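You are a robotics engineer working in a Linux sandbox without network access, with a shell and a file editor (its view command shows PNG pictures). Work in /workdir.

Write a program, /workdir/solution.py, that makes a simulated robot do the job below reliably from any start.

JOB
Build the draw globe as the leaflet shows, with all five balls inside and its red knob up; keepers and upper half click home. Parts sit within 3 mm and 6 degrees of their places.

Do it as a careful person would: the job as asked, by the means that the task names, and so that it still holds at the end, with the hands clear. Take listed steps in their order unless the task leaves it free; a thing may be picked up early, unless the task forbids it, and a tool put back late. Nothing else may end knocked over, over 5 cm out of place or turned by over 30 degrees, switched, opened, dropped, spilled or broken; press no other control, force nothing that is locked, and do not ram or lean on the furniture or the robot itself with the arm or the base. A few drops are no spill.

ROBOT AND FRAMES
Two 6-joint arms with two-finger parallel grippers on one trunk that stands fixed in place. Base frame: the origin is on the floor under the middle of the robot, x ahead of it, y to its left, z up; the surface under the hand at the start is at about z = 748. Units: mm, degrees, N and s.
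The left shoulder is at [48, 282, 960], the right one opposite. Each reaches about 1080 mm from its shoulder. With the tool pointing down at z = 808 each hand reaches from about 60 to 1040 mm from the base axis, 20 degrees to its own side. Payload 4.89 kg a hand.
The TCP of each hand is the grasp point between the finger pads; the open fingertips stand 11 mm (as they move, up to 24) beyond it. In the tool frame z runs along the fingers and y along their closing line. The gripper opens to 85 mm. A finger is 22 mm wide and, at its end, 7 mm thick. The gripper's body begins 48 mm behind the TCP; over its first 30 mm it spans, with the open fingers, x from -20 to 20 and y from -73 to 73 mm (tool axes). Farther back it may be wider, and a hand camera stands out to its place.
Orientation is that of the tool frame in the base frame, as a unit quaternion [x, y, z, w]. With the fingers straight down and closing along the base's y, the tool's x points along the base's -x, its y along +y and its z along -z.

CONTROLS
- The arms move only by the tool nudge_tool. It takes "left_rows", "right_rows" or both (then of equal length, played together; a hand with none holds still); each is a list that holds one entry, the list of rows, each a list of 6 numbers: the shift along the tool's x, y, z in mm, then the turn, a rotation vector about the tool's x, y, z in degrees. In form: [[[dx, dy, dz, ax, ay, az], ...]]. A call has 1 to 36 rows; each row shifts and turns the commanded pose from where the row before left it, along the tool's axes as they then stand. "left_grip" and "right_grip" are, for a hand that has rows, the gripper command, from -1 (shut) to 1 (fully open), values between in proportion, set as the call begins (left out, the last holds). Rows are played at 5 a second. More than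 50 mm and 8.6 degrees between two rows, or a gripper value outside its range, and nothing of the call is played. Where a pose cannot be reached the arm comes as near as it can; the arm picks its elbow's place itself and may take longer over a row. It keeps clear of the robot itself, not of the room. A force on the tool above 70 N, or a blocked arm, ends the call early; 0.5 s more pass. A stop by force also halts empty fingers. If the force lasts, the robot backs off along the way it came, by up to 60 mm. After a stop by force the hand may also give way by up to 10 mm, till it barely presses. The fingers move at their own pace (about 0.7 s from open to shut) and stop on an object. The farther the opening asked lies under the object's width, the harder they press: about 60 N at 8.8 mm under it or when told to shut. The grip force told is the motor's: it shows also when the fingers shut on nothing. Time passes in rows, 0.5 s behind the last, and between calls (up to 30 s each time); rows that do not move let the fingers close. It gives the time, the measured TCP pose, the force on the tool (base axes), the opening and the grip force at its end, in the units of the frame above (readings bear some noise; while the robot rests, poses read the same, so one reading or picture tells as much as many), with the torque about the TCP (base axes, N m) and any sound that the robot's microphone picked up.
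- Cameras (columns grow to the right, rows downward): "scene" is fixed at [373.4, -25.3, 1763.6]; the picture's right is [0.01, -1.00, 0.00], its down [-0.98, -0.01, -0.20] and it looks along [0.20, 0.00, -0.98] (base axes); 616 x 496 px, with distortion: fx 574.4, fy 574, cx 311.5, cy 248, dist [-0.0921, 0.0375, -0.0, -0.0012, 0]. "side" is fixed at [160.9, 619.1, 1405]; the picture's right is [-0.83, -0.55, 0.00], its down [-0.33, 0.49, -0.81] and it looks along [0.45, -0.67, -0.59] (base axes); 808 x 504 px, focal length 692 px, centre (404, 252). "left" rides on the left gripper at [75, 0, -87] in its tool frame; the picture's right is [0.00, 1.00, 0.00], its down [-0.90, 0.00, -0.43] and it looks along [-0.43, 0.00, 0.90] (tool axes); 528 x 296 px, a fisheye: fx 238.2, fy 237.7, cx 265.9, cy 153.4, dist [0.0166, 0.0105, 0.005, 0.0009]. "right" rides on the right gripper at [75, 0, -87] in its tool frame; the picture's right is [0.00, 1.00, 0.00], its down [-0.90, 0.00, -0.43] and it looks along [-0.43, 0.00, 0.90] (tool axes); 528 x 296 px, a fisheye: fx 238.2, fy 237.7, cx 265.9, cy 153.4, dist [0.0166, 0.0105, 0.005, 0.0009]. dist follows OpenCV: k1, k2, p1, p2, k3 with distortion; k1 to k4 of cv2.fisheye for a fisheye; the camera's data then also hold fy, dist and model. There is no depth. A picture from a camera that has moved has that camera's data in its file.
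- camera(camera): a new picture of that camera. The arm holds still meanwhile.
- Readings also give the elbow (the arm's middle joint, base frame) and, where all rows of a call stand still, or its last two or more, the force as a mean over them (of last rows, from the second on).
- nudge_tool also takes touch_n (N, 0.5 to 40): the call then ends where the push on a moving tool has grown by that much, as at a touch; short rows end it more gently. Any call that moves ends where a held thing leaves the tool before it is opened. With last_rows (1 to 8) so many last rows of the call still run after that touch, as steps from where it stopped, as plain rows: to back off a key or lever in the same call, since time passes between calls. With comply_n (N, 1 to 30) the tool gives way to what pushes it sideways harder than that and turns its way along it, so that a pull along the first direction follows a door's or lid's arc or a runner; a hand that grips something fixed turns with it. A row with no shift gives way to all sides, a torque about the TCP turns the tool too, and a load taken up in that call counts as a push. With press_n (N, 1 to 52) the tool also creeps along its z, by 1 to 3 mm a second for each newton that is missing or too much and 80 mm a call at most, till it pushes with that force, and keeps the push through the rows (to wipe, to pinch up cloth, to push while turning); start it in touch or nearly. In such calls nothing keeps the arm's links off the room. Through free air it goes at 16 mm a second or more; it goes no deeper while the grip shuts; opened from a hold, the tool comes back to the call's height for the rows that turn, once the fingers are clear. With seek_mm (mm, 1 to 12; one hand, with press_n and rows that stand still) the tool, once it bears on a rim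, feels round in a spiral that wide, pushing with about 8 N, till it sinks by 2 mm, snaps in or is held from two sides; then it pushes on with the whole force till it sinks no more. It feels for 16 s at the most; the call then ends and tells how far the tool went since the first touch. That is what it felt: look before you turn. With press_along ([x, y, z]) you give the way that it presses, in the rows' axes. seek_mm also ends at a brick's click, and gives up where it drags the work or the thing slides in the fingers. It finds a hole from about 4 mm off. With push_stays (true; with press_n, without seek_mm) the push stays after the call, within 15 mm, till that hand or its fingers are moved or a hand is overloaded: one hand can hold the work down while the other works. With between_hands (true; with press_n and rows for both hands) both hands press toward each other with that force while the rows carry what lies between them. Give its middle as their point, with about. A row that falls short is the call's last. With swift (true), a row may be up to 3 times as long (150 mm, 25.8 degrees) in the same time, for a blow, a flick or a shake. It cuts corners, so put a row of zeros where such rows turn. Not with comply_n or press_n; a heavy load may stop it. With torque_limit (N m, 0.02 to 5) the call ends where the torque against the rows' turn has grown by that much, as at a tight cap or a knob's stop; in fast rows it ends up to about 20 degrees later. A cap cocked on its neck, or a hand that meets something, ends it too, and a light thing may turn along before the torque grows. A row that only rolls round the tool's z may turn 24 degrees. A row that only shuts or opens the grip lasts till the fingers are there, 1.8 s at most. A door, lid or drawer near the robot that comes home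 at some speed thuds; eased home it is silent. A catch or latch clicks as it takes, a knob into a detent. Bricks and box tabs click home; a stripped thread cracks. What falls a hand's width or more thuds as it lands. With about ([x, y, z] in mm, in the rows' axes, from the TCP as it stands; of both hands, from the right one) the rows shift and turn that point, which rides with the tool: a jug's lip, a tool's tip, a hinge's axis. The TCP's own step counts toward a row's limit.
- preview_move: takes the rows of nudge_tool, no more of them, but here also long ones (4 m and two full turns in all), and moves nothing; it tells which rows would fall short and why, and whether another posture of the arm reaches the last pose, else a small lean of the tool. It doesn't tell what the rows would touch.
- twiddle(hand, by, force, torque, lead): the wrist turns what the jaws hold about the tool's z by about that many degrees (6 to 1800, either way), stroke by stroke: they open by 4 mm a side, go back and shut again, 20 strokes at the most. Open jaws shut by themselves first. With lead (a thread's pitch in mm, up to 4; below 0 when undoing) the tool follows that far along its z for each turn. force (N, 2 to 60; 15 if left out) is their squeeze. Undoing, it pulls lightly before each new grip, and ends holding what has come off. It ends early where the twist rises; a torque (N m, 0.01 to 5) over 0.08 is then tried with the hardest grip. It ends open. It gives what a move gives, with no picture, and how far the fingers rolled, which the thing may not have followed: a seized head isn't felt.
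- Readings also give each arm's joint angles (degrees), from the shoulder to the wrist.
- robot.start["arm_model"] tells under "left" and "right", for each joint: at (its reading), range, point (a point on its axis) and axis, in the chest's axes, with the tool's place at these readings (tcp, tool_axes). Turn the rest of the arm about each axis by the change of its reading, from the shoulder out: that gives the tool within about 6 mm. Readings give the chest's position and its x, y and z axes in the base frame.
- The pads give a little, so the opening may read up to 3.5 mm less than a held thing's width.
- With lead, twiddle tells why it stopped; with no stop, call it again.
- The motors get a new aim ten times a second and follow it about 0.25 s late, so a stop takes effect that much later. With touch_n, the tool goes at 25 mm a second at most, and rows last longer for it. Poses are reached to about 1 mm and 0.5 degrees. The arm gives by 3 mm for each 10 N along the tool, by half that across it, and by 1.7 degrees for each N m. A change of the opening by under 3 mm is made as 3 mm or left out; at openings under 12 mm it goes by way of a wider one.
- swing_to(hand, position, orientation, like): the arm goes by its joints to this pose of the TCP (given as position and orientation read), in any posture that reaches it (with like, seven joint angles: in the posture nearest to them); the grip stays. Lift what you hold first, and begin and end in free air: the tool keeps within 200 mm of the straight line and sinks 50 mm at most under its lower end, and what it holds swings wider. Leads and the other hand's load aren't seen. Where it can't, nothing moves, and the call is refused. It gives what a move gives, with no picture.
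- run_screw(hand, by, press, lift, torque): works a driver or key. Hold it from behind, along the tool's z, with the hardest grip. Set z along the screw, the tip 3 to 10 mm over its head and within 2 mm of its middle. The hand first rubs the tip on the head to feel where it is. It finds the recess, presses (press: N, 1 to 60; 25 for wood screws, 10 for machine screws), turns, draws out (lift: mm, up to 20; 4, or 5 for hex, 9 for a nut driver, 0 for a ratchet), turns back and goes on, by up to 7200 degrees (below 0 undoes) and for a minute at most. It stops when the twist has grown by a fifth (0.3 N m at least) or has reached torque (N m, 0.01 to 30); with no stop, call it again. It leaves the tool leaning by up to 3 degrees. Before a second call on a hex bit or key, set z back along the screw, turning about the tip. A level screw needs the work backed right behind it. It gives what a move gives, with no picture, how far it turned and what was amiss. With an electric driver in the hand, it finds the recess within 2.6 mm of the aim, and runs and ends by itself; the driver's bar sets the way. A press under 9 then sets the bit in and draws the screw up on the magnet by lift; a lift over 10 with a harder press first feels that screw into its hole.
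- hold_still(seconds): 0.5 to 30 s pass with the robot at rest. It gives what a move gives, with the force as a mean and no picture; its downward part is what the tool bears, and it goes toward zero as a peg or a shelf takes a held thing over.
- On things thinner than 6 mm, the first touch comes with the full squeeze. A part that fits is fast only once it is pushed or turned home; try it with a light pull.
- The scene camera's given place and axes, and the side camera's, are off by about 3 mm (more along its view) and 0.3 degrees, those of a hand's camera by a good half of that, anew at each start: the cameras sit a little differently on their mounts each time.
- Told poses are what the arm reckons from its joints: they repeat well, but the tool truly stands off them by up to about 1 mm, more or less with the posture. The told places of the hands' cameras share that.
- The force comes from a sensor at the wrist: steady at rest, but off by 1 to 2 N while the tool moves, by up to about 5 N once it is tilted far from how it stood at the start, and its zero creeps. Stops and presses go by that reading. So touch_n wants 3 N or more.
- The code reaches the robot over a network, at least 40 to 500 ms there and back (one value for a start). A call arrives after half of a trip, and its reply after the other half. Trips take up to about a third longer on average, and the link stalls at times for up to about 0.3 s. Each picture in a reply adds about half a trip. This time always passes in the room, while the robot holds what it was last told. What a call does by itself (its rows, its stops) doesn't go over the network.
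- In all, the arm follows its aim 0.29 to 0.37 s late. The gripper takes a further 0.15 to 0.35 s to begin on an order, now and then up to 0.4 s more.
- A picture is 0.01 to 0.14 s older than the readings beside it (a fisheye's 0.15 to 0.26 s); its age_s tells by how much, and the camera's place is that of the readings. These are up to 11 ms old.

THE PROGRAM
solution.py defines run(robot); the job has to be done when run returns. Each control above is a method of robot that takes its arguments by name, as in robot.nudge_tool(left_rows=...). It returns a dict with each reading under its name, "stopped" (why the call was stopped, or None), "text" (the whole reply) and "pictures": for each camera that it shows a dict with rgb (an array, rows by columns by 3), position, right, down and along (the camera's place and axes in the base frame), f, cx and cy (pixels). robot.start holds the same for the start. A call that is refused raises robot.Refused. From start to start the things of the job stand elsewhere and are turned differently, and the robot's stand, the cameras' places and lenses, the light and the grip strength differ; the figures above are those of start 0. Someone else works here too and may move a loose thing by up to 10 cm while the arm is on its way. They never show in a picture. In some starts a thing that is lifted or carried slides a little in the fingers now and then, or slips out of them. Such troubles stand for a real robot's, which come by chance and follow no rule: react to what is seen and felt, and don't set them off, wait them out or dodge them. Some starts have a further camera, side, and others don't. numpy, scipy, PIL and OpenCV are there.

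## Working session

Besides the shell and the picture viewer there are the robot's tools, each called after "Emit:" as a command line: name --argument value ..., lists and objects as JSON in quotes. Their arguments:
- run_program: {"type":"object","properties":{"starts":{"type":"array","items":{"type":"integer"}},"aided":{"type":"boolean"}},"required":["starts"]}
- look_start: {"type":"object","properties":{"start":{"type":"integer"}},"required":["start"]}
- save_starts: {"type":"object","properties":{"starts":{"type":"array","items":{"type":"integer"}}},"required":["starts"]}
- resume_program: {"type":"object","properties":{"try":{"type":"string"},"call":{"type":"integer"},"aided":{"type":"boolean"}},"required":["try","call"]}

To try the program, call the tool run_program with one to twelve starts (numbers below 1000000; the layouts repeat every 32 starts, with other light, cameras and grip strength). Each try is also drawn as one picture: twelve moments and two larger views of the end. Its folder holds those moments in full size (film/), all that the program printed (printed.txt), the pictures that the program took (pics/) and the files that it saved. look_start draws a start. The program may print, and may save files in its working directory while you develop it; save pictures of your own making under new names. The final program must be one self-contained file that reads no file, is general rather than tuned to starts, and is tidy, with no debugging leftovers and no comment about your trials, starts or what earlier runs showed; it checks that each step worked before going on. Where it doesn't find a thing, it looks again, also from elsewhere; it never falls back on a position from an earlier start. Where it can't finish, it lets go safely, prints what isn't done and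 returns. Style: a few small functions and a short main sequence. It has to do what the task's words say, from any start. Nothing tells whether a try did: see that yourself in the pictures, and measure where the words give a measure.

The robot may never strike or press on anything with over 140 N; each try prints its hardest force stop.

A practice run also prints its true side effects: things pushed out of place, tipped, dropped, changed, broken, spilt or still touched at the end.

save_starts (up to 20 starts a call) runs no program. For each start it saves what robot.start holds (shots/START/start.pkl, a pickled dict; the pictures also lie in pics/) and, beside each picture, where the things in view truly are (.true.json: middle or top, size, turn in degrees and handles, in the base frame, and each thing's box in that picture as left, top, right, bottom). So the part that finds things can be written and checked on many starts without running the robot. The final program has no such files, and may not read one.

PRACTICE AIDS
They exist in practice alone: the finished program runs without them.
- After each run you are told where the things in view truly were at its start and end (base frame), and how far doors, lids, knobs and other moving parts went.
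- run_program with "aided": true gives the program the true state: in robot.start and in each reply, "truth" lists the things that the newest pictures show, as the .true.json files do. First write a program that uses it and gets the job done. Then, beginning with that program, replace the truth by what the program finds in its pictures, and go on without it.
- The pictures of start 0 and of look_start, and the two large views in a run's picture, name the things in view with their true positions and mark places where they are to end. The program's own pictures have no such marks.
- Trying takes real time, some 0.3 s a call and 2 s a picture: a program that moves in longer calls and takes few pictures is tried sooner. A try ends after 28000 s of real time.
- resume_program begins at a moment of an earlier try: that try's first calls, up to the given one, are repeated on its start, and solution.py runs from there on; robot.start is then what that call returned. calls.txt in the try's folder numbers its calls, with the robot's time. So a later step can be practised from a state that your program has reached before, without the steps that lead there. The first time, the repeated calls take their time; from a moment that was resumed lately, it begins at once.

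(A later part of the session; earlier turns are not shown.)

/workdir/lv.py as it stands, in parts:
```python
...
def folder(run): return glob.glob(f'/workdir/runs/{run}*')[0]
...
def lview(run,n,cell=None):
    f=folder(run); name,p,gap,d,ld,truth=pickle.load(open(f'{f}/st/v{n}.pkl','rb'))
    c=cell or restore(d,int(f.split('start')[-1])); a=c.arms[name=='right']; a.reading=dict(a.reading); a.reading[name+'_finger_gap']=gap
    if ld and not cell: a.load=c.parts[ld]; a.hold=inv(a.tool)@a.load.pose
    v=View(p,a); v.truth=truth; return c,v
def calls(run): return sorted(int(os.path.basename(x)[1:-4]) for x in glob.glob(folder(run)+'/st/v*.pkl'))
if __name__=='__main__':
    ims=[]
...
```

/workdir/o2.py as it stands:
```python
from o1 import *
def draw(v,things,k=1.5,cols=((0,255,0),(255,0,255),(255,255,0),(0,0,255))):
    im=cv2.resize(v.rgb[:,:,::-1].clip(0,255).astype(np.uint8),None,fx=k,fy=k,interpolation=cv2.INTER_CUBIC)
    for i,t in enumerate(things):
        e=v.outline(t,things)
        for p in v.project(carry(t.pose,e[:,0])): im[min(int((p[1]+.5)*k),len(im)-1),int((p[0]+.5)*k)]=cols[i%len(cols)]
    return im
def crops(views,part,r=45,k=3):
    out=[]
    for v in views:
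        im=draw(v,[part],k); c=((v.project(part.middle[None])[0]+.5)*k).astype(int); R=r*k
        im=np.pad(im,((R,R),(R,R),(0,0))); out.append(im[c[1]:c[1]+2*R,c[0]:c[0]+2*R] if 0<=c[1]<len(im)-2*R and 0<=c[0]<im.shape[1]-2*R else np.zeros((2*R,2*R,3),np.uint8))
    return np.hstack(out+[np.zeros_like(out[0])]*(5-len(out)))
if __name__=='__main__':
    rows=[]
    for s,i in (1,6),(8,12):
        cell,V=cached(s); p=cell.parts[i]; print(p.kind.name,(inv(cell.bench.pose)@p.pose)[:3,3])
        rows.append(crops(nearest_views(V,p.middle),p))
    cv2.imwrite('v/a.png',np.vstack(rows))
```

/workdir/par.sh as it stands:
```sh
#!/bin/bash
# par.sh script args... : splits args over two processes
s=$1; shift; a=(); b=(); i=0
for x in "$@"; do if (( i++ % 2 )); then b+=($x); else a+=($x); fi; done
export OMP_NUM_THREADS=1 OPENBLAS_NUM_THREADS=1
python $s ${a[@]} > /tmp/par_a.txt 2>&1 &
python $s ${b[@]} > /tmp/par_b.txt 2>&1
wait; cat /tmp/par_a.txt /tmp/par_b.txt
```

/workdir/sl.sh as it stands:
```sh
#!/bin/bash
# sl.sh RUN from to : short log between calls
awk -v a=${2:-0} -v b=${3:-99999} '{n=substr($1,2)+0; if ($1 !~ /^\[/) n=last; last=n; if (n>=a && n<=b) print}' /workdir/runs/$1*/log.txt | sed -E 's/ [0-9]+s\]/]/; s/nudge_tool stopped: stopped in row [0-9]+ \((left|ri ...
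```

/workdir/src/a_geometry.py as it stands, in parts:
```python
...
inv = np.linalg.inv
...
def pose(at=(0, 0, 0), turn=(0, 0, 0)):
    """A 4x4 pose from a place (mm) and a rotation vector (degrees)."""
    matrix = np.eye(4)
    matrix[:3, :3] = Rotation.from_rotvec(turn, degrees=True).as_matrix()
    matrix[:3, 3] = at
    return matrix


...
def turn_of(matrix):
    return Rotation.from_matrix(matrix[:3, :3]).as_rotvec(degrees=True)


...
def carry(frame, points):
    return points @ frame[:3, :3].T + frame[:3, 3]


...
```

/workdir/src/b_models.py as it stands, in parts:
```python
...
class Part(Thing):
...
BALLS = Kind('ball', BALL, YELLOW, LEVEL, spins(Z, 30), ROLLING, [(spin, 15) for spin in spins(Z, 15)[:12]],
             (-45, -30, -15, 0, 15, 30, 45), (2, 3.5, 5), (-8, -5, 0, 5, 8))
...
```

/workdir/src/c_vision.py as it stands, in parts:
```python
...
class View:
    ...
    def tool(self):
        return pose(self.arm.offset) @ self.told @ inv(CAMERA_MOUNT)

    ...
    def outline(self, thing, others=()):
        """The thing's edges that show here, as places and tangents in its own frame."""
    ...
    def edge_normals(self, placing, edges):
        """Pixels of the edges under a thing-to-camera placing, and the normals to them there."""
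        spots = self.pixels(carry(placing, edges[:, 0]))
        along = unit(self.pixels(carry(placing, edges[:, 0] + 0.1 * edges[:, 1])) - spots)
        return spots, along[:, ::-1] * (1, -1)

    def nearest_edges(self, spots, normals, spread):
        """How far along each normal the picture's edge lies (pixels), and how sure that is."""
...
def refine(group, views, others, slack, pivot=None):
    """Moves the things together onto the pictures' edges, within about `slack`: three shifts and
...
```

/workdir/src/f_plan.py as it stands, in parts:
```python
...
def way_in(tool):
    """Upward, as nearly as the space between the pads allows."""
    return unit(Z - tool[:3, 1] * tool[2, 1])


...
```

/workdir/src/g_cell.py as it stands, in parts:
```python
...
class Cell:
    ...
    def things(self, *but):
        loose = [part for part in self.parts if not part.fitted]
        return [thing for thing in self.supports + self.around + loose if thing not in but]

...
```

View /workdir/v/a.png

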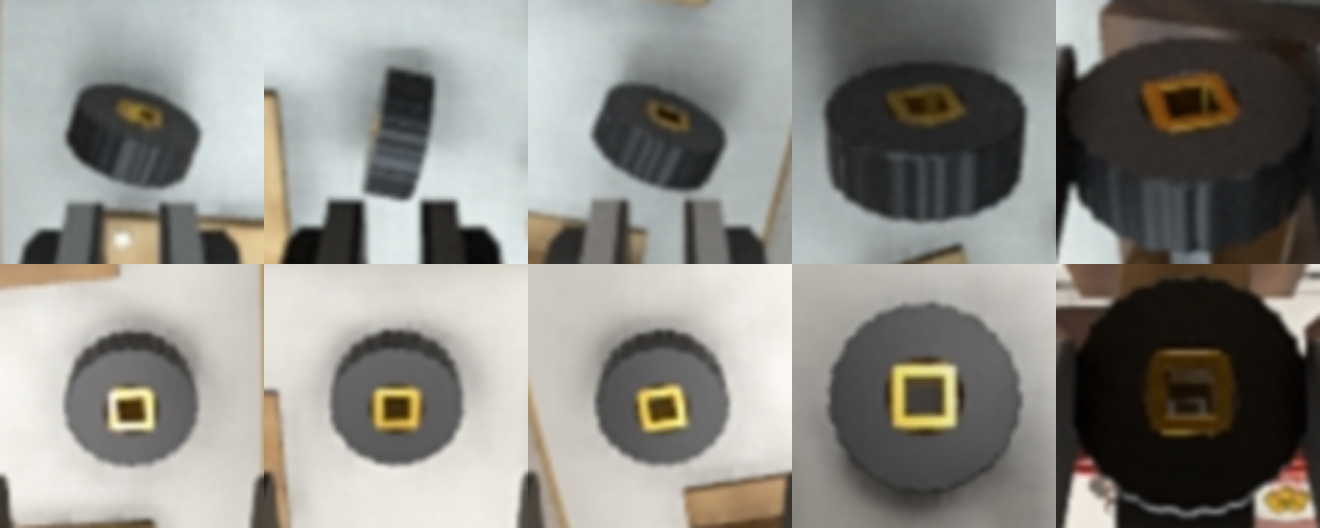

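```bash
cd /workdir && F='like check_globe\|touch$\|hold change \[-\?0.0 -\?0.0 -\?0.0'; grep stock runs/018_start0/log.txt | cut -c1-330; ./sl.sh 018_start0 200 330 | grep -v "$F\|held gap\|sighted" | cut -c1-120 | grep -A75 -m1 "== ball"
```

```text
[40 69s]   stock bas[24 35  0] upp[  70 -225    8] low[ 65 208  65] upr[-100 -109    0] upr[-23 280   8] han[102 -79  22] kee[-144   73    8] kee[-160  126   16] bal[  89 -316    7] bal[ -52 -210   15] bal[  29 -143   15] bal[-152 -102    8] bal[ 75 208  22]
[325 824s]   stock bas[24 35  0] low[ 24  34 110] upr[97 35  6] upr[-49  35   6] han[-66  34 111] kee[ 98  35 130] kee[-49  34 130] bal[24 35 92] bal[24 35 92] bal[24 35 92] upp[  70 -225    8] bal[36 37 73] bal[24 23 72]
[204] == ball (real 833s cpu 90s)
[211] like inspect ball 0.80 err[-3.0 -2.0 0.5] tilt 0/0 yaw 158/-159.0
[211] like inspect ball 0.80 err[-2.2 -1.8 0.5] tilt 0/0 yaw -157/-140.0
[211] like relocate ball 0.89 err[-2.4 -1.3 0.5] tilt 0/0 yaw -157/-18.0
[211] pick right cost 1.8 tilt 0/0 w 15 at [-54.0 -211.4 15.5] up [0.0 -0.0 1.0]
[214] there True ball edge 0.53 err[-2.1 -1.4 0.5] tilt 0/0 yaw -157/-18.0
[221] there True ball edge 0.55 err[-1.6 -2.0 0.4] tilt 1/0 yaw 120/-100.0
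[223] short -2.5 F [-0.1 -0.2 1.0]
[225] == ball (real 913s cpu 103s)
[231] like relocate ball 0.77 err[-2.3 -1.7 0.5] tilt 0/0 yaw 158/-159.0
[231] pick right cost 1.8 tilt 0/0 w 15 at [29.4 -142.7 15.5] up [0.0 0.0 1.0]
[234] there True ball edge 0.43 err[-1.9 -1.8 0.5] tilt 0/0 yaw -7/-159.0
[241] there True ball edge 0.55 err[-2.4 -2.2 -0.1] tilt 0/1 yaw -0/-153.0
[243] short -2.5 F [0.0 0.3 1.1]
[245] == ball (real 989s cpu 118s)
[251] like relocate ball 0.94 err[-2.2 -1.8 0.5] tilt 0/0 yaw -157/-140.0
[251] pick right cost 1.8 tilt 0/0 w 15 at [-151.9 -102.0 7.5] up [-0.0 0.0 1.0]
[254] there True ball edge 0.58 err[-2.2 -1.6 0.5] tilt 0/0 yaw -157/-140.0
[261] there True ball edge 0.58 err[-2.6 -2.3 0.4] tilt 0/0 yaw 60/78.0
[263] short -2.5 F [0.0 0.5 1.1]
[265] == ball (real 1063s cpu 131s)
[271] like relocate ball 0.90 err[-2.1 -1.8 0.5] tilt 0/0 yaw -69/-175.0
[271] pick right cost 2.7 tilt 15/15 w 15 at [89.3 -316.0 7.5] up [0.0 -0.0 1.0]
[275] there True ball edge 0.63 err[-2.2 -1.9 0.5] tilt 0/0 yaw -69/-175.0
[281] nudge_tool stopped: stopped in row 7 (right hand): the held thing left the tool | heard: thud
[281] !! TROUBLE it slipped out of the fingers in ['fit_one', 'lay_down', 'go', 'play']
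[283] == ball (real 1160s cpu 161s)
[289] like relocate ball 0.04 err[80.7 182.6 -3.6] tilt 0/167 yaw -0/111.0
[289] !! TROUBLE it is not where it was in ['build', 'g', 'fit_one', 'inspect']
[291] == ball (real 1189s cpu 167s)
[325] stock bas[24 35 0] low[24 34 110] upr[97 35 6] upr[-49 35 6] han[-66 34 111] kee[98 35 130] kee[-49 34 130] bal[24
```

```bash
cd /workdir
cat > p1.py <<'EOF'
from lv import *
import re
def inhand(run):
    for l in open(folder(run)+'/log.txt'):
        m=re.match(r'\[(\d+) .*hold change',l)
        if m: yield int(m[1])
def share(thing,v,others,mode):
    e=v.outline(thing,others)
    if not len(e): return 0
    w=v.nearest_edges(*v.edge_normals(inv(v.camera)@thing.pose,e),.8 if mode!=2 else 1.2)[1]
    if mode==0: return w.sum()/(len(w)+10)
    c=np.abs(e[:,1]).argmax(1); n=np.bincount(c,minlength=3); k=np.minimum(1,15/np.maximum(n,1))[c]
    return (w*k).sum()/(k.sum()+5)
if __name__=='__main__':
  for run in sys.argv[1:]:
    for n in inhand(run):
        cell,v=lview(run,n); p=v.arm.load; th=cell.things(p)
        if p.kind is BALLS: continue
        down=-way_in(v.tool); piv=v.tool@pose(15*Z); R=[]
        for d in range(-24,31,3):
            s=Part(p.kind,pose(d*down)@p.pose); refine([s],[v],th,(1.5,.2,1.5,.3,2.5,.3),piv)
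            R.append(((s.middle-p.middle)@down,turn_of(inv(v.tool)@s.pose@inv(p.pose)@v.tool)[1],*[share(s,v,th,m) for m in (0,1,2)]))
        R=np.array(R); out=[]
        for m in 0,1,2:
            near=np.abs(R[:,0])<2; b=R[near][R[near,2+m].argmax()] if near.any() else np.zeros(5); f=R[~near][R[~near,2+m].argmax()]
            out.append(f'{share(p,v,th,m):.2f} {b[2+m]:.2f}({b[0]:.1f},{b[1]:.0f}) far {f[2+m]:.2f}({f[0]:.0f},{f[1]:.0f})')
        print(run[-3:],n,p.kind.name[:3],' | '.join(out),flush=True)
EOF
./par.sh p1.py 018_start7 018_start9 018_start17 018_start21 018_start5 018_start0
```

```text
rt7 57 upr 0.48 0.55(-0.2,0) far 0.52(4,-1) | 0.45 0.52(-0.2,0) far 0.51(4,-1) | 0.52 0.56(-0.2,0) far 0.55(4,-1)
rt7 83 upr 0.31 0.44(-0.8,-1) far 0.61(24,-7) | 0.28 0.38(-0.8,-1) far 0.50(24,-7) | 0.36 0.46(-1.6,-2) far 0.53(24,-7)
rt7 93 upr 0.25 0.36(-0.3,-1) far 0.41(10,-3) | 0.24 0.35(-0.3,-1) far 0.42(10,-3) | 0.32 0.42(-0.3,-1) far 0.48(10,-3)
rt7 103 upr 0.34 0.35(-0.2,1) far 0.46(27,-0) | 0.32 0.34(-0.2,1) far 0.42(27,-0) | 0.40 0.42(-0.2,1) far 0.48(10,-1)
rt7 113 upr 0.20 0.34(-0.2,2) far 0.44(9,1) | 0.20 0.33(-0.2,2) far 0.43(9,1) | 0.28 0.40(-0.2,2) far 0.49(9,1)
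rt7 123 upr 0.35 0.41(-0.6,3) far 0.47(8,1) | 0.31 0.37(-0.6,3) far 0.48(8,1) | 0.37 0.44(-0.6,3) far 0.53(8,1)
t17 56 upr 0.60 0.63(0.9,0) far 0.66(4,0) | 0.51 0.56(0.9,0) far 0.62(4,0) | 0.59 0.62(0.9,0) far 0.65(4,0)
t17 83 upr 0.62 0.64(0.2,0) far 0.55(5,2) | 0.54 0.55(0.2,0) far 0.43(-4,2) | 0.61 0.61(0.2,0) far 0.47(5,2)
t17 108 low 0.37 0.56(0.5,0) far 0.35(3,-0) | 0.26 0.45(0.9,0) far 0.25(3,-0) | 0.36 0.53(0.9,0) far 0.33(3,-0)
t17 132 kee 0.54 0.61(0.1,-2) far 0.36(4,-9) | 0.47 0.55(0.1,-2) far 0.32(4,-9) | 0.57 0.62(0.1,-2) far 0.40(4,-9)
t17 176 kee 0.47 0.59(1.1,-0) far 0.36(9,-13) | 0.41 0.51(1.1,-0) far 0.32(9,-13) | 0.51 0.56(1.1,-0) far 0.39(9,-13)
t17 202 han 0.49 0.52(-0.4,-1) far 0.23(-14,-0) | 0.45 0.48(-0.4,-1) far 0.21(-5,0) | 0.54 0.56(-0.4,-1) far 0.25(-14,-0)
t17 329 upp 0.52 0.56(1.2,-0) far 0.39(7,-1) | 0.44 0.49(1.2,-0) far 0.35(7,-1) | 0.53 0.56(1.2,-0) far 0.43(7,-1)
rt5 56 upr 0.44 0.46(0.2,-0) far 0.44(-2,0) | 0.44 0.46(0.2,-0) far 0.45(9,1) | 0.49 0.51(0.2,-0) far 0.50(4,-1)
rt5 82 upr 0.46 0.50(0.3,0) far 0.46(2,0) | 0.46 0.51(0.3,0) far 0.46(2,0) | 0.52 0.55(0.3,0) far 0.52(10,1)
rt5 107 low 0.36 0.53(0.3,1) far 0.23(-4,2) | 0.26 0.38(0.3,1) far 0.18(5,-1) | 0.32 0.44(0.3,1) far 0.25(5,-1)
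rt5 131 kee 0.40 0.54(-0.4,1) far 0.49(-12,3) | 0.36 0.48(-0.4,1) far 0.35(-15,-5) | 0.47 0.55(-0.4,1) far 0.41(3,-8)
rt5 185 kee 0.46 0.60(-0.3,-1) far 0.54(-12,3) | 0.46 0.55(-0.3,-1) far 0.38(-12,3) | 0.53 0.57(-0.3,-1) far 0.42(-24,1)
rt5 218 han 0.47 0.57(0.7,-1) far 0.36(-3,-0) | 0.42 0.50(-0.1,-1) far 0.36(-3,-0) | 0.53 0.57(-0.1,-1) far 0.45(-3,-0)
rt5 345 upp 0.49 0.57(0.7,-0) far 0.35(-11,-2) | 0.43 0.52(0.7,-0) far 0.32(-11,-2) | 0.52 0.58(0.7,-0) far 0.40(-11,-2)
rt9 57 upr 0.48 0.51(2.0,-0) far 0.48(10,2) | 0.45 0.52(2.0,-0) far 0.49(11,2) | 0.52 0.58(2.0,-0) far 0.55(11,2)
rt9 82 upr 0.43 0.47(1.2,0) far 0.46(3,-0) | 0.43 0.47(1.2,0) far 0.47(3,-0) | 0.52 0.52(1.2,0) far 0.53(3,-0)
rt9 107 low 0.36 0.61(1.4,0) far 0.23(15,-0) | 0.24 0.50(1.5,0) far 0.21(-13,1) | 0.34 0.56(1.5,0) far 0.25(-13,1)
rt9 178 kee 0.33 0.51(-0.6,2) far 0.42(-14,-2) | 0.32 0.44(-0.6,2) far 0.35(3,-9) | 0.44 0.51(-0.6,2) far 0.41(3,-9)
rt9 228 kee 0.33 0.47(0.7,3) far 0.51(13,4) | 0.32 0.40(0.7,3) far 0.55(13,4) | 0.41 0.46(-1.4,4) far 0.60(13,4)
rt9 260 han 0.36 0.43(0.7,-1) far 0.22(-4,5) | 0.34 0.41(0.7,-1) far 0.21(-4,5) | 0.43 0.47(0.7,-1) far 0.26(-4,5)
t21 56 upr 0.40 0.46(-0.2,0) far 0.42(4,-1) | 0.40 0.46(-0.2,0) far 0.44(12,1) | 0.48 0.50(-0.2,0) far 0.49(4,-1)
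t21 82 upr 0.46 0.54(-0.8,-0) far 0.51(-5,1) | 0.45 0.54(-0.8,-0) far 0.50(7,-3) | 0.56 0.60(-0.8,-0) far 0.54(7,-3)
t21 108 low 0.42 0.56(0.5,0) far 0.34(2,-0) | 0.27 0.45(0.7,0) far 0.26(2,-0) | 0.38 0.51(0.7,0) far 0.36(2,-0)
t21 132 kee 0.28 0.37(-1.4,-1) far 0.59(12,-1) | 0.25 0.29(-1.4,-1) far 0.58(12,-1) | 0.34 0.35(-1.4,-1) far 0.65(12,-1)
t21 191 kee 0.28 0.49(0.3,4) far 0.31(6,-0) | 0.27 0.40(0.3,4) far 0.30(3,4) | 0.36 0.46(0.3,4) far 0.34(3,4)
t21 218 han 0.40 0.68(0.6,1) far 0.61(3,0) | 0.40 0.64(0.6,1) far 0.54(3,0) | 0.52 0.67(0.6,1) far 0.60(3,0)
t21 344 upp 0.50 0.54(0.4,-0) far 0.45(3,-0) | 0.44 0.49(0.4,-0) far 0.41(3,-0) | 0.53 0.56(0.4,-0) far 0.50(3,-0)
rt0 57 upr 0.49 0.60(2.0,1) far 0.50(8,-2) | 0.41 0.56(2.0,1) far 0.47(8,-2) | 0.53 0.62(2.0,1) far 0.53(8,-2)
rt0 84 upr 0.56 0.59(1.6,0) far 0.58(2,0) | 0.53 0.55(1.6,0) far 0.55(2,0) | 0.58 0.59(1.6,0) far 0.61(2,0)
rt0 110 low 0.29 0.59(0.9,0) far 0.24(7,-2) | 0.18 0.46(1.1,0) far 0.19(15,0) | 0.28 0.54(1.1,0) far 0.24(21,-1)
rt0 134 kee 0.49 0.57(1.4,10) far 0.28(4,-9) | 0.41 0.49(1.4,10) far 0.27(4,-9) | 0.49 0.56(1.4,10) far 0.33(4,-9)
rt0 160 kee 0.48 0.55(0.8,-0) far 0.35(18,5) | 0.36 0.43(0.8,-0) far 0.32(18,5) | 0.44 0.48(0.8,-0) far 0.35(18,5)
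rt0 187 han 0.46 0.59(1.5,-1) far 0.59(2,-0) | 0.42 0.53(1.5,-1) far 0.53(2,-0) | 0.52 0.59(1.5,-1) far 0.59(2,-0)
```

```bash
cd /workdir; ls; wc -l src/*; cat build.sh; cat src/a_geometry.py src/b_models.py
```

```text
__pycache__
build.sh
common.py
crop.py
dev.py
exp
lv.py
meas.py
mock.py
mont.py
o1.py
o2.py
o3.py
o4.py
o5.py
o6.py
o7.py
o8.py
o9.py
p1.py
par.sh
pics
runs
shots
sl.sh
solution.py
src
start0
sv.py
t1.py
t10.py
t2.py
t3.py
t4.py
t5.py
t6.py
t7.py
t8.py
t9.py
v
  189 src/a_geometry.py
  184 src/b_models.py
  218 src/c_vision.py
   95 src/d_find.py
  173 src/e_arm.py
   58 src/f_plan.py
  207 src/g_cell.py
  253 src/h_steps.py
 1377 total
#!/bin/sh
# usage: build.sh [snippet ...]   (snippets from exp/ are appended)
cd /workdir
cat src/*.py > solution.py
for f in "$@"; do cat exp/$f.py >> solution.py; done
python -c "import ast;ast.parse(open('/workdir/solution.py').read())" && wc -l solution.py
"""Builds the draw globe: finds each part with the hand cameras, plans a grasp and fits it."""
import collections
import contextlib
import functools
import itertools

import cv2
import numpy as np
from scipy.spatial.transform import Rotation

X, Y, Z = np.eye(3)
inv = np.linalg.inv


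# ------------------------------------------------------------------ poses and solids

def pose(at=(0, 0, 0), turn=(0, 0, 0)):
    """A 4x4 pose from a place (mm) and a rotation vector (degrees)."""
    matrix = np.eye(4)
    matrix[:3, :3] = Rotation.from_rotvec(turn, degrees=True).as_matrix()
    matrix[:3, 3] = at
    return matrix


def turned(axis, degrees):
    return pose(turn=axis * degrees)


def turn_of(matrix):
    return Rotation.from_matrix(matrix[:3, :3]).as_rotvec(degrees=True)


def nudge(pivot, values):
    """The motion that shifts by three values and turns by three more, in the pivot's axes."""
    return pivot @ pose(values[:3], values[3:]) @ inv(pivot)


def carry(frame, points):
    return points @ frame[:3, :3].T + frame[:3, 3]


def length(vectors):
    return np.sqrt(np.einsum('...i,...i->...', vectors, vectors))


def unit(vectors):
    return vectors / np.maximum(length(vectors), 1e-9)[..., None]


def box(x, y, z, frame=np.eye(4)):
    """A block; each extent is a (low, high) pair or a width about the middle."""
    spans = np.array([s if np.ndim(s) else (-s / 2, s / 2) for s in (x, y, z)], float)
    return 'box', frame @ pose(spans.mean(1)), np.diff(spans)[:, 0] / 2


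def rod(radius, span, frame=np.eye(4)):
    """A cylinder along the frame's z."""
    return ('rod',) + box(2 * radius, 2 * radius, span, frame)[1:]


def ball(radius, at=(0, 0, 0)):
    return 'ball', pose(at), np.full(3, float(radius))


def solid_distance(solid, points):
    kind, frame, half = solid
    local = (points - frame[:3, 3]) @ frame[:3, :3]
    if kind == 'ball':
        return length(local) - half[0]
    if kind == 'rod':
        local[..., 0] = local[..., 1] = length(local[..., :2])
    over = np.abs(local) - half
    inside = np.minimum(np.maximum(np.maximum(over[..., 0], over[..., 1]), over[..., 2]), 0)
    return length(np.maximum(over[..., kind == 'rod':], 0)) + inside


def solid_edges(solid, step):
    """Points on a solid's edges: rows of place, tangent and the two faces' normals."""
    kind, frame, half = solid
    rows = []
    if kind == 'box':
        for (t, a, b), i, j in itertools.product([(X, Y, Z), (Y, Z, X), (Z, X, Y)], (-1, 1), (-1, 1)):
            count = max(2, round(2 * half @ t / step))
            rows += [[(t * ((2 * k + 1) / count - 1) + i * a + j * b) * half, t, i * a, j * b]
                     for k in range(count)]
    if kind == 'rod':
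        for angle, i in itertools.product(np.arange(0, 2 * np.pi, step / half[0]), (-1, 1)):
            out = X * np.cos(angle) + Y * np.sin(angle)
            rows.append([(out + i * Z) * half, np.cross(Z, out), out, i * Z])
    rows = np.reshape(rows, (-1, 4, 3)) @ frame[:3, :3].T
    rows[:, 0] += frame[:3, 3]
    return rows


def solid_skin(solid, step):
    """Points on a solid's curved faces: rows of place and normal."""
    kind, frame, half = solid
    rows = np.zeros((0, 2, 3))
    if kind == 'rod':
        count = max(2, round(2 * half[2] / step))
        angle, height = np.meshgrid(np.arange(36) * np.pi / 18, (2 * np.arange(count) + 1) / count - 1)
        out = np.stack([np.cos(angle), np.sin(angle), 0 * angle], -1).reshape(-1, 3)
        rows = np.stack([(out + height.reshape(-1, 1) * Z) * half, out], 1)
    if kind == 'ball':
        height = np.linspace(-1, 1, 400)
        angle, across = np.arange(400) * 2.39996, np.sqrt(1 - height ** 2)
        out = np.stack([across * np.cos(angle), across * np.sin(angle), height], 1)
        rows = np.stack([out * half, out], 1)
    rows = rows @ frame[:3, :3].T
    rows[:, 0] += frame[:3, 3]
    return rows


class Shape:
    """Solids less holes. `marks` only add edges; `bulk` only takes up room (glass, margins)."""

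    def __init__(self, solids, holes=(), marks=(), bulk=(), step=3.0):
        self.solids, self.holes, self.bulk = list(solids), list(holes), list(bulk)
        self.marks, self.step = list(marks), step
        corners = np.array(list(itertools.product((-1, 1), repeat=3)))
        corners = np.vstack([carry(frame, corners * half) for _, frame, half in self.solids + self.bulk])
        self.bounds = box(*zip(corners.min(0), corners.max(0)))

    def distance(self, points, with_bulk=False):
        solids = self.solids + self.bulk * with_bulk
        result = np.min([solid_distance(s, points) for s in solids], 0, initial=1e4)
        for hole in self.holes:
            result = np.maximum(result, -solid_distance(hole, points))
        return result

    def surface(self, step):
        """Points all over the outside, about `step` apart."""
        points = []
        for kind, frame, half in self.solids + self.bulk:
            grid = itertools.product(*[np.linspace(-1, 1, max(2, round(2 * h / step) + 1)) for h in half])
            cube = np.array([p for p in grid if np.abs(p).max() == 1])
            rounded = slice({'box': 0, 'rod': 2, 'ball': 3}[kind])
            cube[:, rounded] = unit(cube[:, rounded]) * np.abs(cube[:, rounded]).max(1, keepdims=True, initial=0)
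            points.append(carry(frame, cube * half))
        points = np.vstack(points)
        return points[np.abs(self.distance(points, True)) < 0.05]

    def points(self):
        return self.surface(1.5 + length(self.bounds[2]) / 12)

    def hulls(self):
        return [Shape([solid]).surface(max(10, solid[2].max() / 8)) for solid in self.solids]

    def creases(self):
        rows = np.vstack([solid_edges(s, self.step) for s in self.solids + self.holes])
        filled = sum(self.distance(rows[:, 0] + 0.1 * (i * rows[:, 2] + j * rows[:, 3])) < 0
                     for i in (-1, 1) for j in (-1, 1))
        marked = [solid_edges(s, self.step) for s in self.marks]
        return np.vstack([rows[filled % 2 == 1]] + marked)[:, :2]

    def skin(self):
        rows = np.vstack([solid_skin(s, self.step) for s in self.solids])
        return rows[np.abs(self.distance(rows[:, 0])) < 0.05]


class Thing:
    """A shape at a pose; `doubt` is by how many mm it may really stand out beyond that."""

    def __init__(self, shape, where, doubt=1.0):
        self.shape, self.pose, self.doubt = shape, where, doubt

    @property
    def middle(self):
        return carry(self.pose, self.shape.bounds[1][:3, 3])

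    def distance(self, points, with_bulk=False, reach=40):
        """Distance from the thing; beyond `reach` that from its bounding box will do."""
        local = carry(inv(self.pose), points)
        result = solid_distance(self.shape.bounds, local)
        near = result < reach
        if near.any():
            result[near] = self.shape.distance(local[near], with_bulk)
        return result


def distance(things, points, with_bulk=False):
    result = np.full(points.shape[:-1], 1e4)
    for thing in things:
        result = np.minimum(result, thing.distance(points, with_bulk))
    return result


# ------------------------------------------------------------------ the hand

CAMERA_MOUNT = pose((75, 0, -87), -25.5 * Y) @ turned(Z, 90)
ALONG_X = turned(Y, 90)
DOWN = turned(Y, 180)


def fingertip(gap):
    """How far the fingertips stand beyond the TCP at this opening."""
    return np.sqrt(57.5 ** 2 - (gap / 2 - 5.5) ** 2) - 33


def finger_solids(gap):
    """The two pads, and the links behind them."""
    tip, pad = fingertip(gap), gap / 2
    sides = np.eye(4), turned(Z, 180)
    pads = [box(22, (pad, pad + 7.5), (tip - 37.5, tip), side) for side in sides]
    links = [box(width, (pad + inner, pad + outer), (tip - back, tip - front), side) for side in sides
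             for width, inner, outer, back, front in
             [(15, 7, 15, 37.5, 10), (28, 2, 24, 48, 36), (40, 0, 31, 85, 44)]]
    return pads, links


PALM = [rod(38, (-150, -63)), box(40, 60, (-70, -48))]
CAMERA_BODY = [box(44, 36, (-40, 3), CAMERA_MOUNT), box((30, 80), 24, (-125, -100))]
PAD_EDGES = np.array([((x, y * side, z), along) for side in (-1, 1) for x, y, z, along in
                      [(x, y, z, Z) for x, y in ((-11, 42.55), (11, 44.1)) for z in range(-22, 5, 2)]
                      + [(x, 42.55, z, X) for x in range(-6, 7, 2) for z in (10.7, -26.8)]])


@functools.cache
def gripper_shape(gap):
    pads, links = finger_solids(gap)
    return Shape(pads + links + PALM)


@functools.cache
def gripper_points(gap, coarseness=1):
    """Points on the hand, each with the extra room that it wants: rows of x, y, z, room."""
    pads, links = finger_solids(gap)
    rows = []
    for solids, step, room in (pads, 3.5, 0), (links, 8, 2), (PALM + CAMERA_BODY, 14, 8):
        points = Shape(solids).surface(step * coarseness)
        rows.append(np.c_[points, np.full(len(points), room)])
    return np.vstack(rows)


# ------------------------------------------------------------------ the bench and the kit

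def socket(x, y, size, foot, top):
    """The four walls of a holder."""
    (long, wide), at, wall = size, pose((x, y, 0)), 4.3
    return [wall_box for side in (at, at @ turned(Z, 180)) for wall_box in
            (box((long / 2 - wall, long / 2), wide, (foot, top), side),
             box(long - 2 * wall, (wide / 2 - wall, wide / 2), (foot, top), side))]


TABLE_HEIGHT = 740
BENCH = Shape(
    [box((-165, 135), (125, 290), (0, 8)), box((-165, 135), (-295, -125), (0, 8)),
     box((-160, -100), 60, (0, 4)), *socket(-130, 0, (55, 27), 4, 16),
     *socket(-45, 190, (33, 25), 8, 26), *socket(-45, 255, (33, 25), 8, 26),
     *socket(-120, 190, (20, 24.5), 8, 16), *socket(-120, 255, (20, 24.5), 8, 16)],
    bulk=[rod(22, (8, 15), pose((65, 208, 0)))]
    + [rod(8, (8, 16), pose((x, y, 0))) for x, y in
       [(-125, -155), (-125, -210), (-125, -265), (-70, -183), (-70, -237)]],
    step=6)
TABLE = Shape([box((-207, 600), 2400, (-60, 0))])
LEANING = pose(154 * X, 28.5 * Y)
LEAFLET = Shape([box((0, 3), 420, (0, 306), LEANING)], bulk=[box((0, 200), 420, (0, 306), LEANING)], step=8)
SHIRTS = Shape([box((-142, 66), (366, 600), (0, 62))])
OTHER_KIT = Shape([box((-165, 135), (-1000, -360), (0, 8)), rod(27, (8, 35), pose((-60, -410, 0))),
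                   box((-145, -115), (-500, -395), (8, 26)), rod(25, (8, 60), pose((65, -445, 0))),
                   rod(55, (45, 114), pose((65, -445, 0))), box((48, 82), (-540, -350), (105, 115)),
                   box((0, 200), (-1000, -400), (0, 306), LEANING)])

BASE = Shape([box(190, 110, (0, 24))],
             [box((x - 7.6, x + 7.6), 23.4, (6, 24)) for x in (-73, 73)], step=4)
UPRIGHT = Shape([box(14, 34, (18, 117.8)), box(14, 22, (0, 18))], [box(14, 10, (100, 117.8))])
KEEPER = Shape([box(16, 34, 12), box(13.4, 9, (-14.5, -6))], step=2)
WHEEL = Shape([rod(21.6, 16, ALONG_X)], marks=[box(16, 15.6, 15.6)], step=2)
BALL = Shape([ball(7.5)])
LOWER_HALF = Shape(
    [rod(54, 13.6), rod(6.8, 129, ALONG_X), rod(4, 166, ALONG_X),
     box((82.5, 100), 8, 8), box((-100, -82.5), 8, 8)],
    [rod(47, 13.6), ball(47), box(110, 110, (6.8, 60))],
    marks=[rod(19, (-44.6, -44.5))], bulk=[ball(50), rod(18, (-56, -47))])
UPPER_HALF = Shape([rod(54, (7, 12)), rod(46, (0, 7)), rod(12, (55, 73))],
                   [rod(43, (0, 12)), box(110, 110, (-60, 0))], bulk=[ball(50, (0, 0, 7))])


def spins(axis, step):
    return [turned(axis, angle) for angle in range(0, 360, step)]


class Kind:
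    """A kind of thing. It may lie in any of its `rests`; `twins` are the turns that leave it the
    same. `pinches` are frames whose y is a line along which the fingers may close on it, each
    with the width there; the fingers come in at the `angles`, `depths` and `offsets` about it."""

    def __init__(self, name, shape, colour, rests, twins, slack, pinches=(), angles=(), depths=(), offsets=(0,)):
        self.name, self.shape, self.colour, self.slack = name, shape, colour, slack
        self.rests, self.twins = np.array(rests), np.array(twins)
        self.choices = pinches, angles, depths, offsets
        self.size = length(shape.bounds[2])

    def apart(self, one, other):
        """By how many mm and how many degrees two poses of it differ."""
        shift = length(carry(one, self.shape.bounds[1][:3, 3]) - carry(other, self.shape.bounds[1][:3, 3]))
        trace = np.trace((inv(one) @ other @ self.twins)[:, :3, :3], axis1=1, axis2=2).max()
        return np.array([shift, np.degrees(np.arccos(np.clip((trace - 1) / 2, -1, 1)))])

    def probes(self):
        """Points inside it, just outside it, on its edges and on its surface."""
        random = np.random.default_rng(0)
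        _, frame, half = self.shape.bounds
        margin = 4 + self.size / 20
        points = carry(frame, random.uniform(-1, 1, (30000, 3)) * (half + margin + 2))
        depth = self.shape.distance(points)
        return (points[depth < -1.5][:60], points[np.abs(depth - margin) < 2][:60],
                random.permutation(self.shape.creases[:, 0])[:120],
                random.permutation(self.shape.points)[:100])

    def grips(self):
        """The TCP's poses on the part, the widths there, and the shares of the best contact."""
        pad = np.array(list(itertools.product(np.linspace(-10, 10, 11), (-0.5, 0.5), np.arange(-31, 0, 1.5))))
        found = []
        for (frame, width), angle, depth, offset in itertools.product(*self.choices):
            tip = frame @ DOWN @ turned(Y, angle) @ pose((offset, 0, depth))
            contact = (self.shape.distance(carry(tip, pad * (1, width, 1))) < 0.8) @ (1 - (pad[:, 0] / 13) ** 2)
            for flip in spins(Z, 180):
                grip = tip @ pose(-fingertip(width) * Z) @ flip
                if self.shape.distance(carry(grip, gripper_points(width + 8)[::3, :3]), True).min() > 1:
                    found.append((grip, width, contact))
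        grips, widths, contacts = map(np.array, zip(*found))
        return grips, widths, contacts / contacts.max()


class Part(Thing):
    def __init__(self, kind, where):
        super().__init__(kind.shape, where, doubt=2)
        self.kind, self.fitted = kind, False

    def settle(self, supports):
        """Lays it level, and onto its support, if it nearly lies so."""
        up, middle = self.pose[2, :3], self.middle
        level = unit(np.where(np.abs(up) < 0.05, 0, up))
        self.pose = self.pose @ pose(turn=np.degrees(np.cross(level, up)))
        self.pose = pose(middle - self.middle) @ self.pose
        gap = distance(supports, carry(self.pose, self.shape.points), True).min()
        if abs(gap) < 2 + self.kind.size / 20:
            self.pose = pose(-gap * Z) @ self.pose


DARK, WOOD, WALNUT, RED, YELLOW, EDGE, ROOM = range(7)
LEVEL = [np.eye(4)]
ANY_FACE = [*spins(X, 180), turned(X, 90), turned(Y, 90)]
HALF_TURNS = spins(Z, 180)
FIXED = 1e-3
SLIDING, ROLLING = (4, 4, FIXED, FIXED, FIXED, 3), (3, 3, 1.5, FIXED, FIXED, FIXED)
ROCKING, TUMBLING = (3, 3, 1.5, 2, 2, 4), (3, 3, 1.5, 5, 5, 5)
ALL_ROUND = range(-165, 181, 15)
BENCHES = Kind('bench', BENCH, WOOD, LEVEL, LEVEL, SLIDING)
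BASES = Kind('base', BASE, WALNUT, LEVEL, HALF_TURNS, SLIDING)
UPRIGHTS = Kind('upright', UPRIGHT, WOOD, ANY_FACE, HALF_TURNS, TUMBLING,
                [(pose(z * Z, yaw * Z), width) for z in (65, 100) for yaw, width in ((0, 34), (90, 14))],
                ALL_ROUND, (0, 4, 8, 15))
KEEPERS = Kind('keeper', KEEPER, DARK, ANY_FACE, HALF_TURNS, TUMBLING,
               [(np.eye(4), 34), (turned(Z, 90), 16), (pose(-4.25 * Z, 90 * X), 20.5)],
               ALL_ROUND, (-2.5, -1.5, -0.5, 1, 3, 5), (-3, 0, 3))
WHEELS = Kind('hand wheel', WHEEL, DARK, [ALONG_X, *spins(X, 30)[:3]],
              [a @ b for a in spins(X, 90) for b in HALF_TURNS], TUMBLING,
              [(spin, 43) for spin in spins(X, 15)[:12]], ALL_ROUND, (-1, 2, 6, 10), (-4, 0, 4))
BALLS = Kind('ball', BALL, YELLOW, LEVEL, spins(Z, 30), ROLLING, [(spin, 15) for spin in spins(Z, 15)[:12]],
             (-45, -30, -15, 0, 15, 30, 45), (2, 3.5, 5), (-8, -5, 0, 5, 8))
LOWER_HALVES = Kind('lower half', LOWER_HALF, RED, LEVEL, HALF_TURNS, ROCKING,
                    [(turned(Z, side + yaw) @ pose(51 * Y), 8) for side in (0, 180) for yaw in (-40, -20, 0, 20, 40)],
                    (-15, 0, 15), (2, 4))
UPPER_HALVES = Kind('upper half', UPPER_HALF, RED, LEVEL, spins(Z, 5), ROCKING,
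                    [(spin @ pose(66 * Z), 24) for spin in spins(Z, 20)[:9]], (-15, 0, 15), (4, 7))
```

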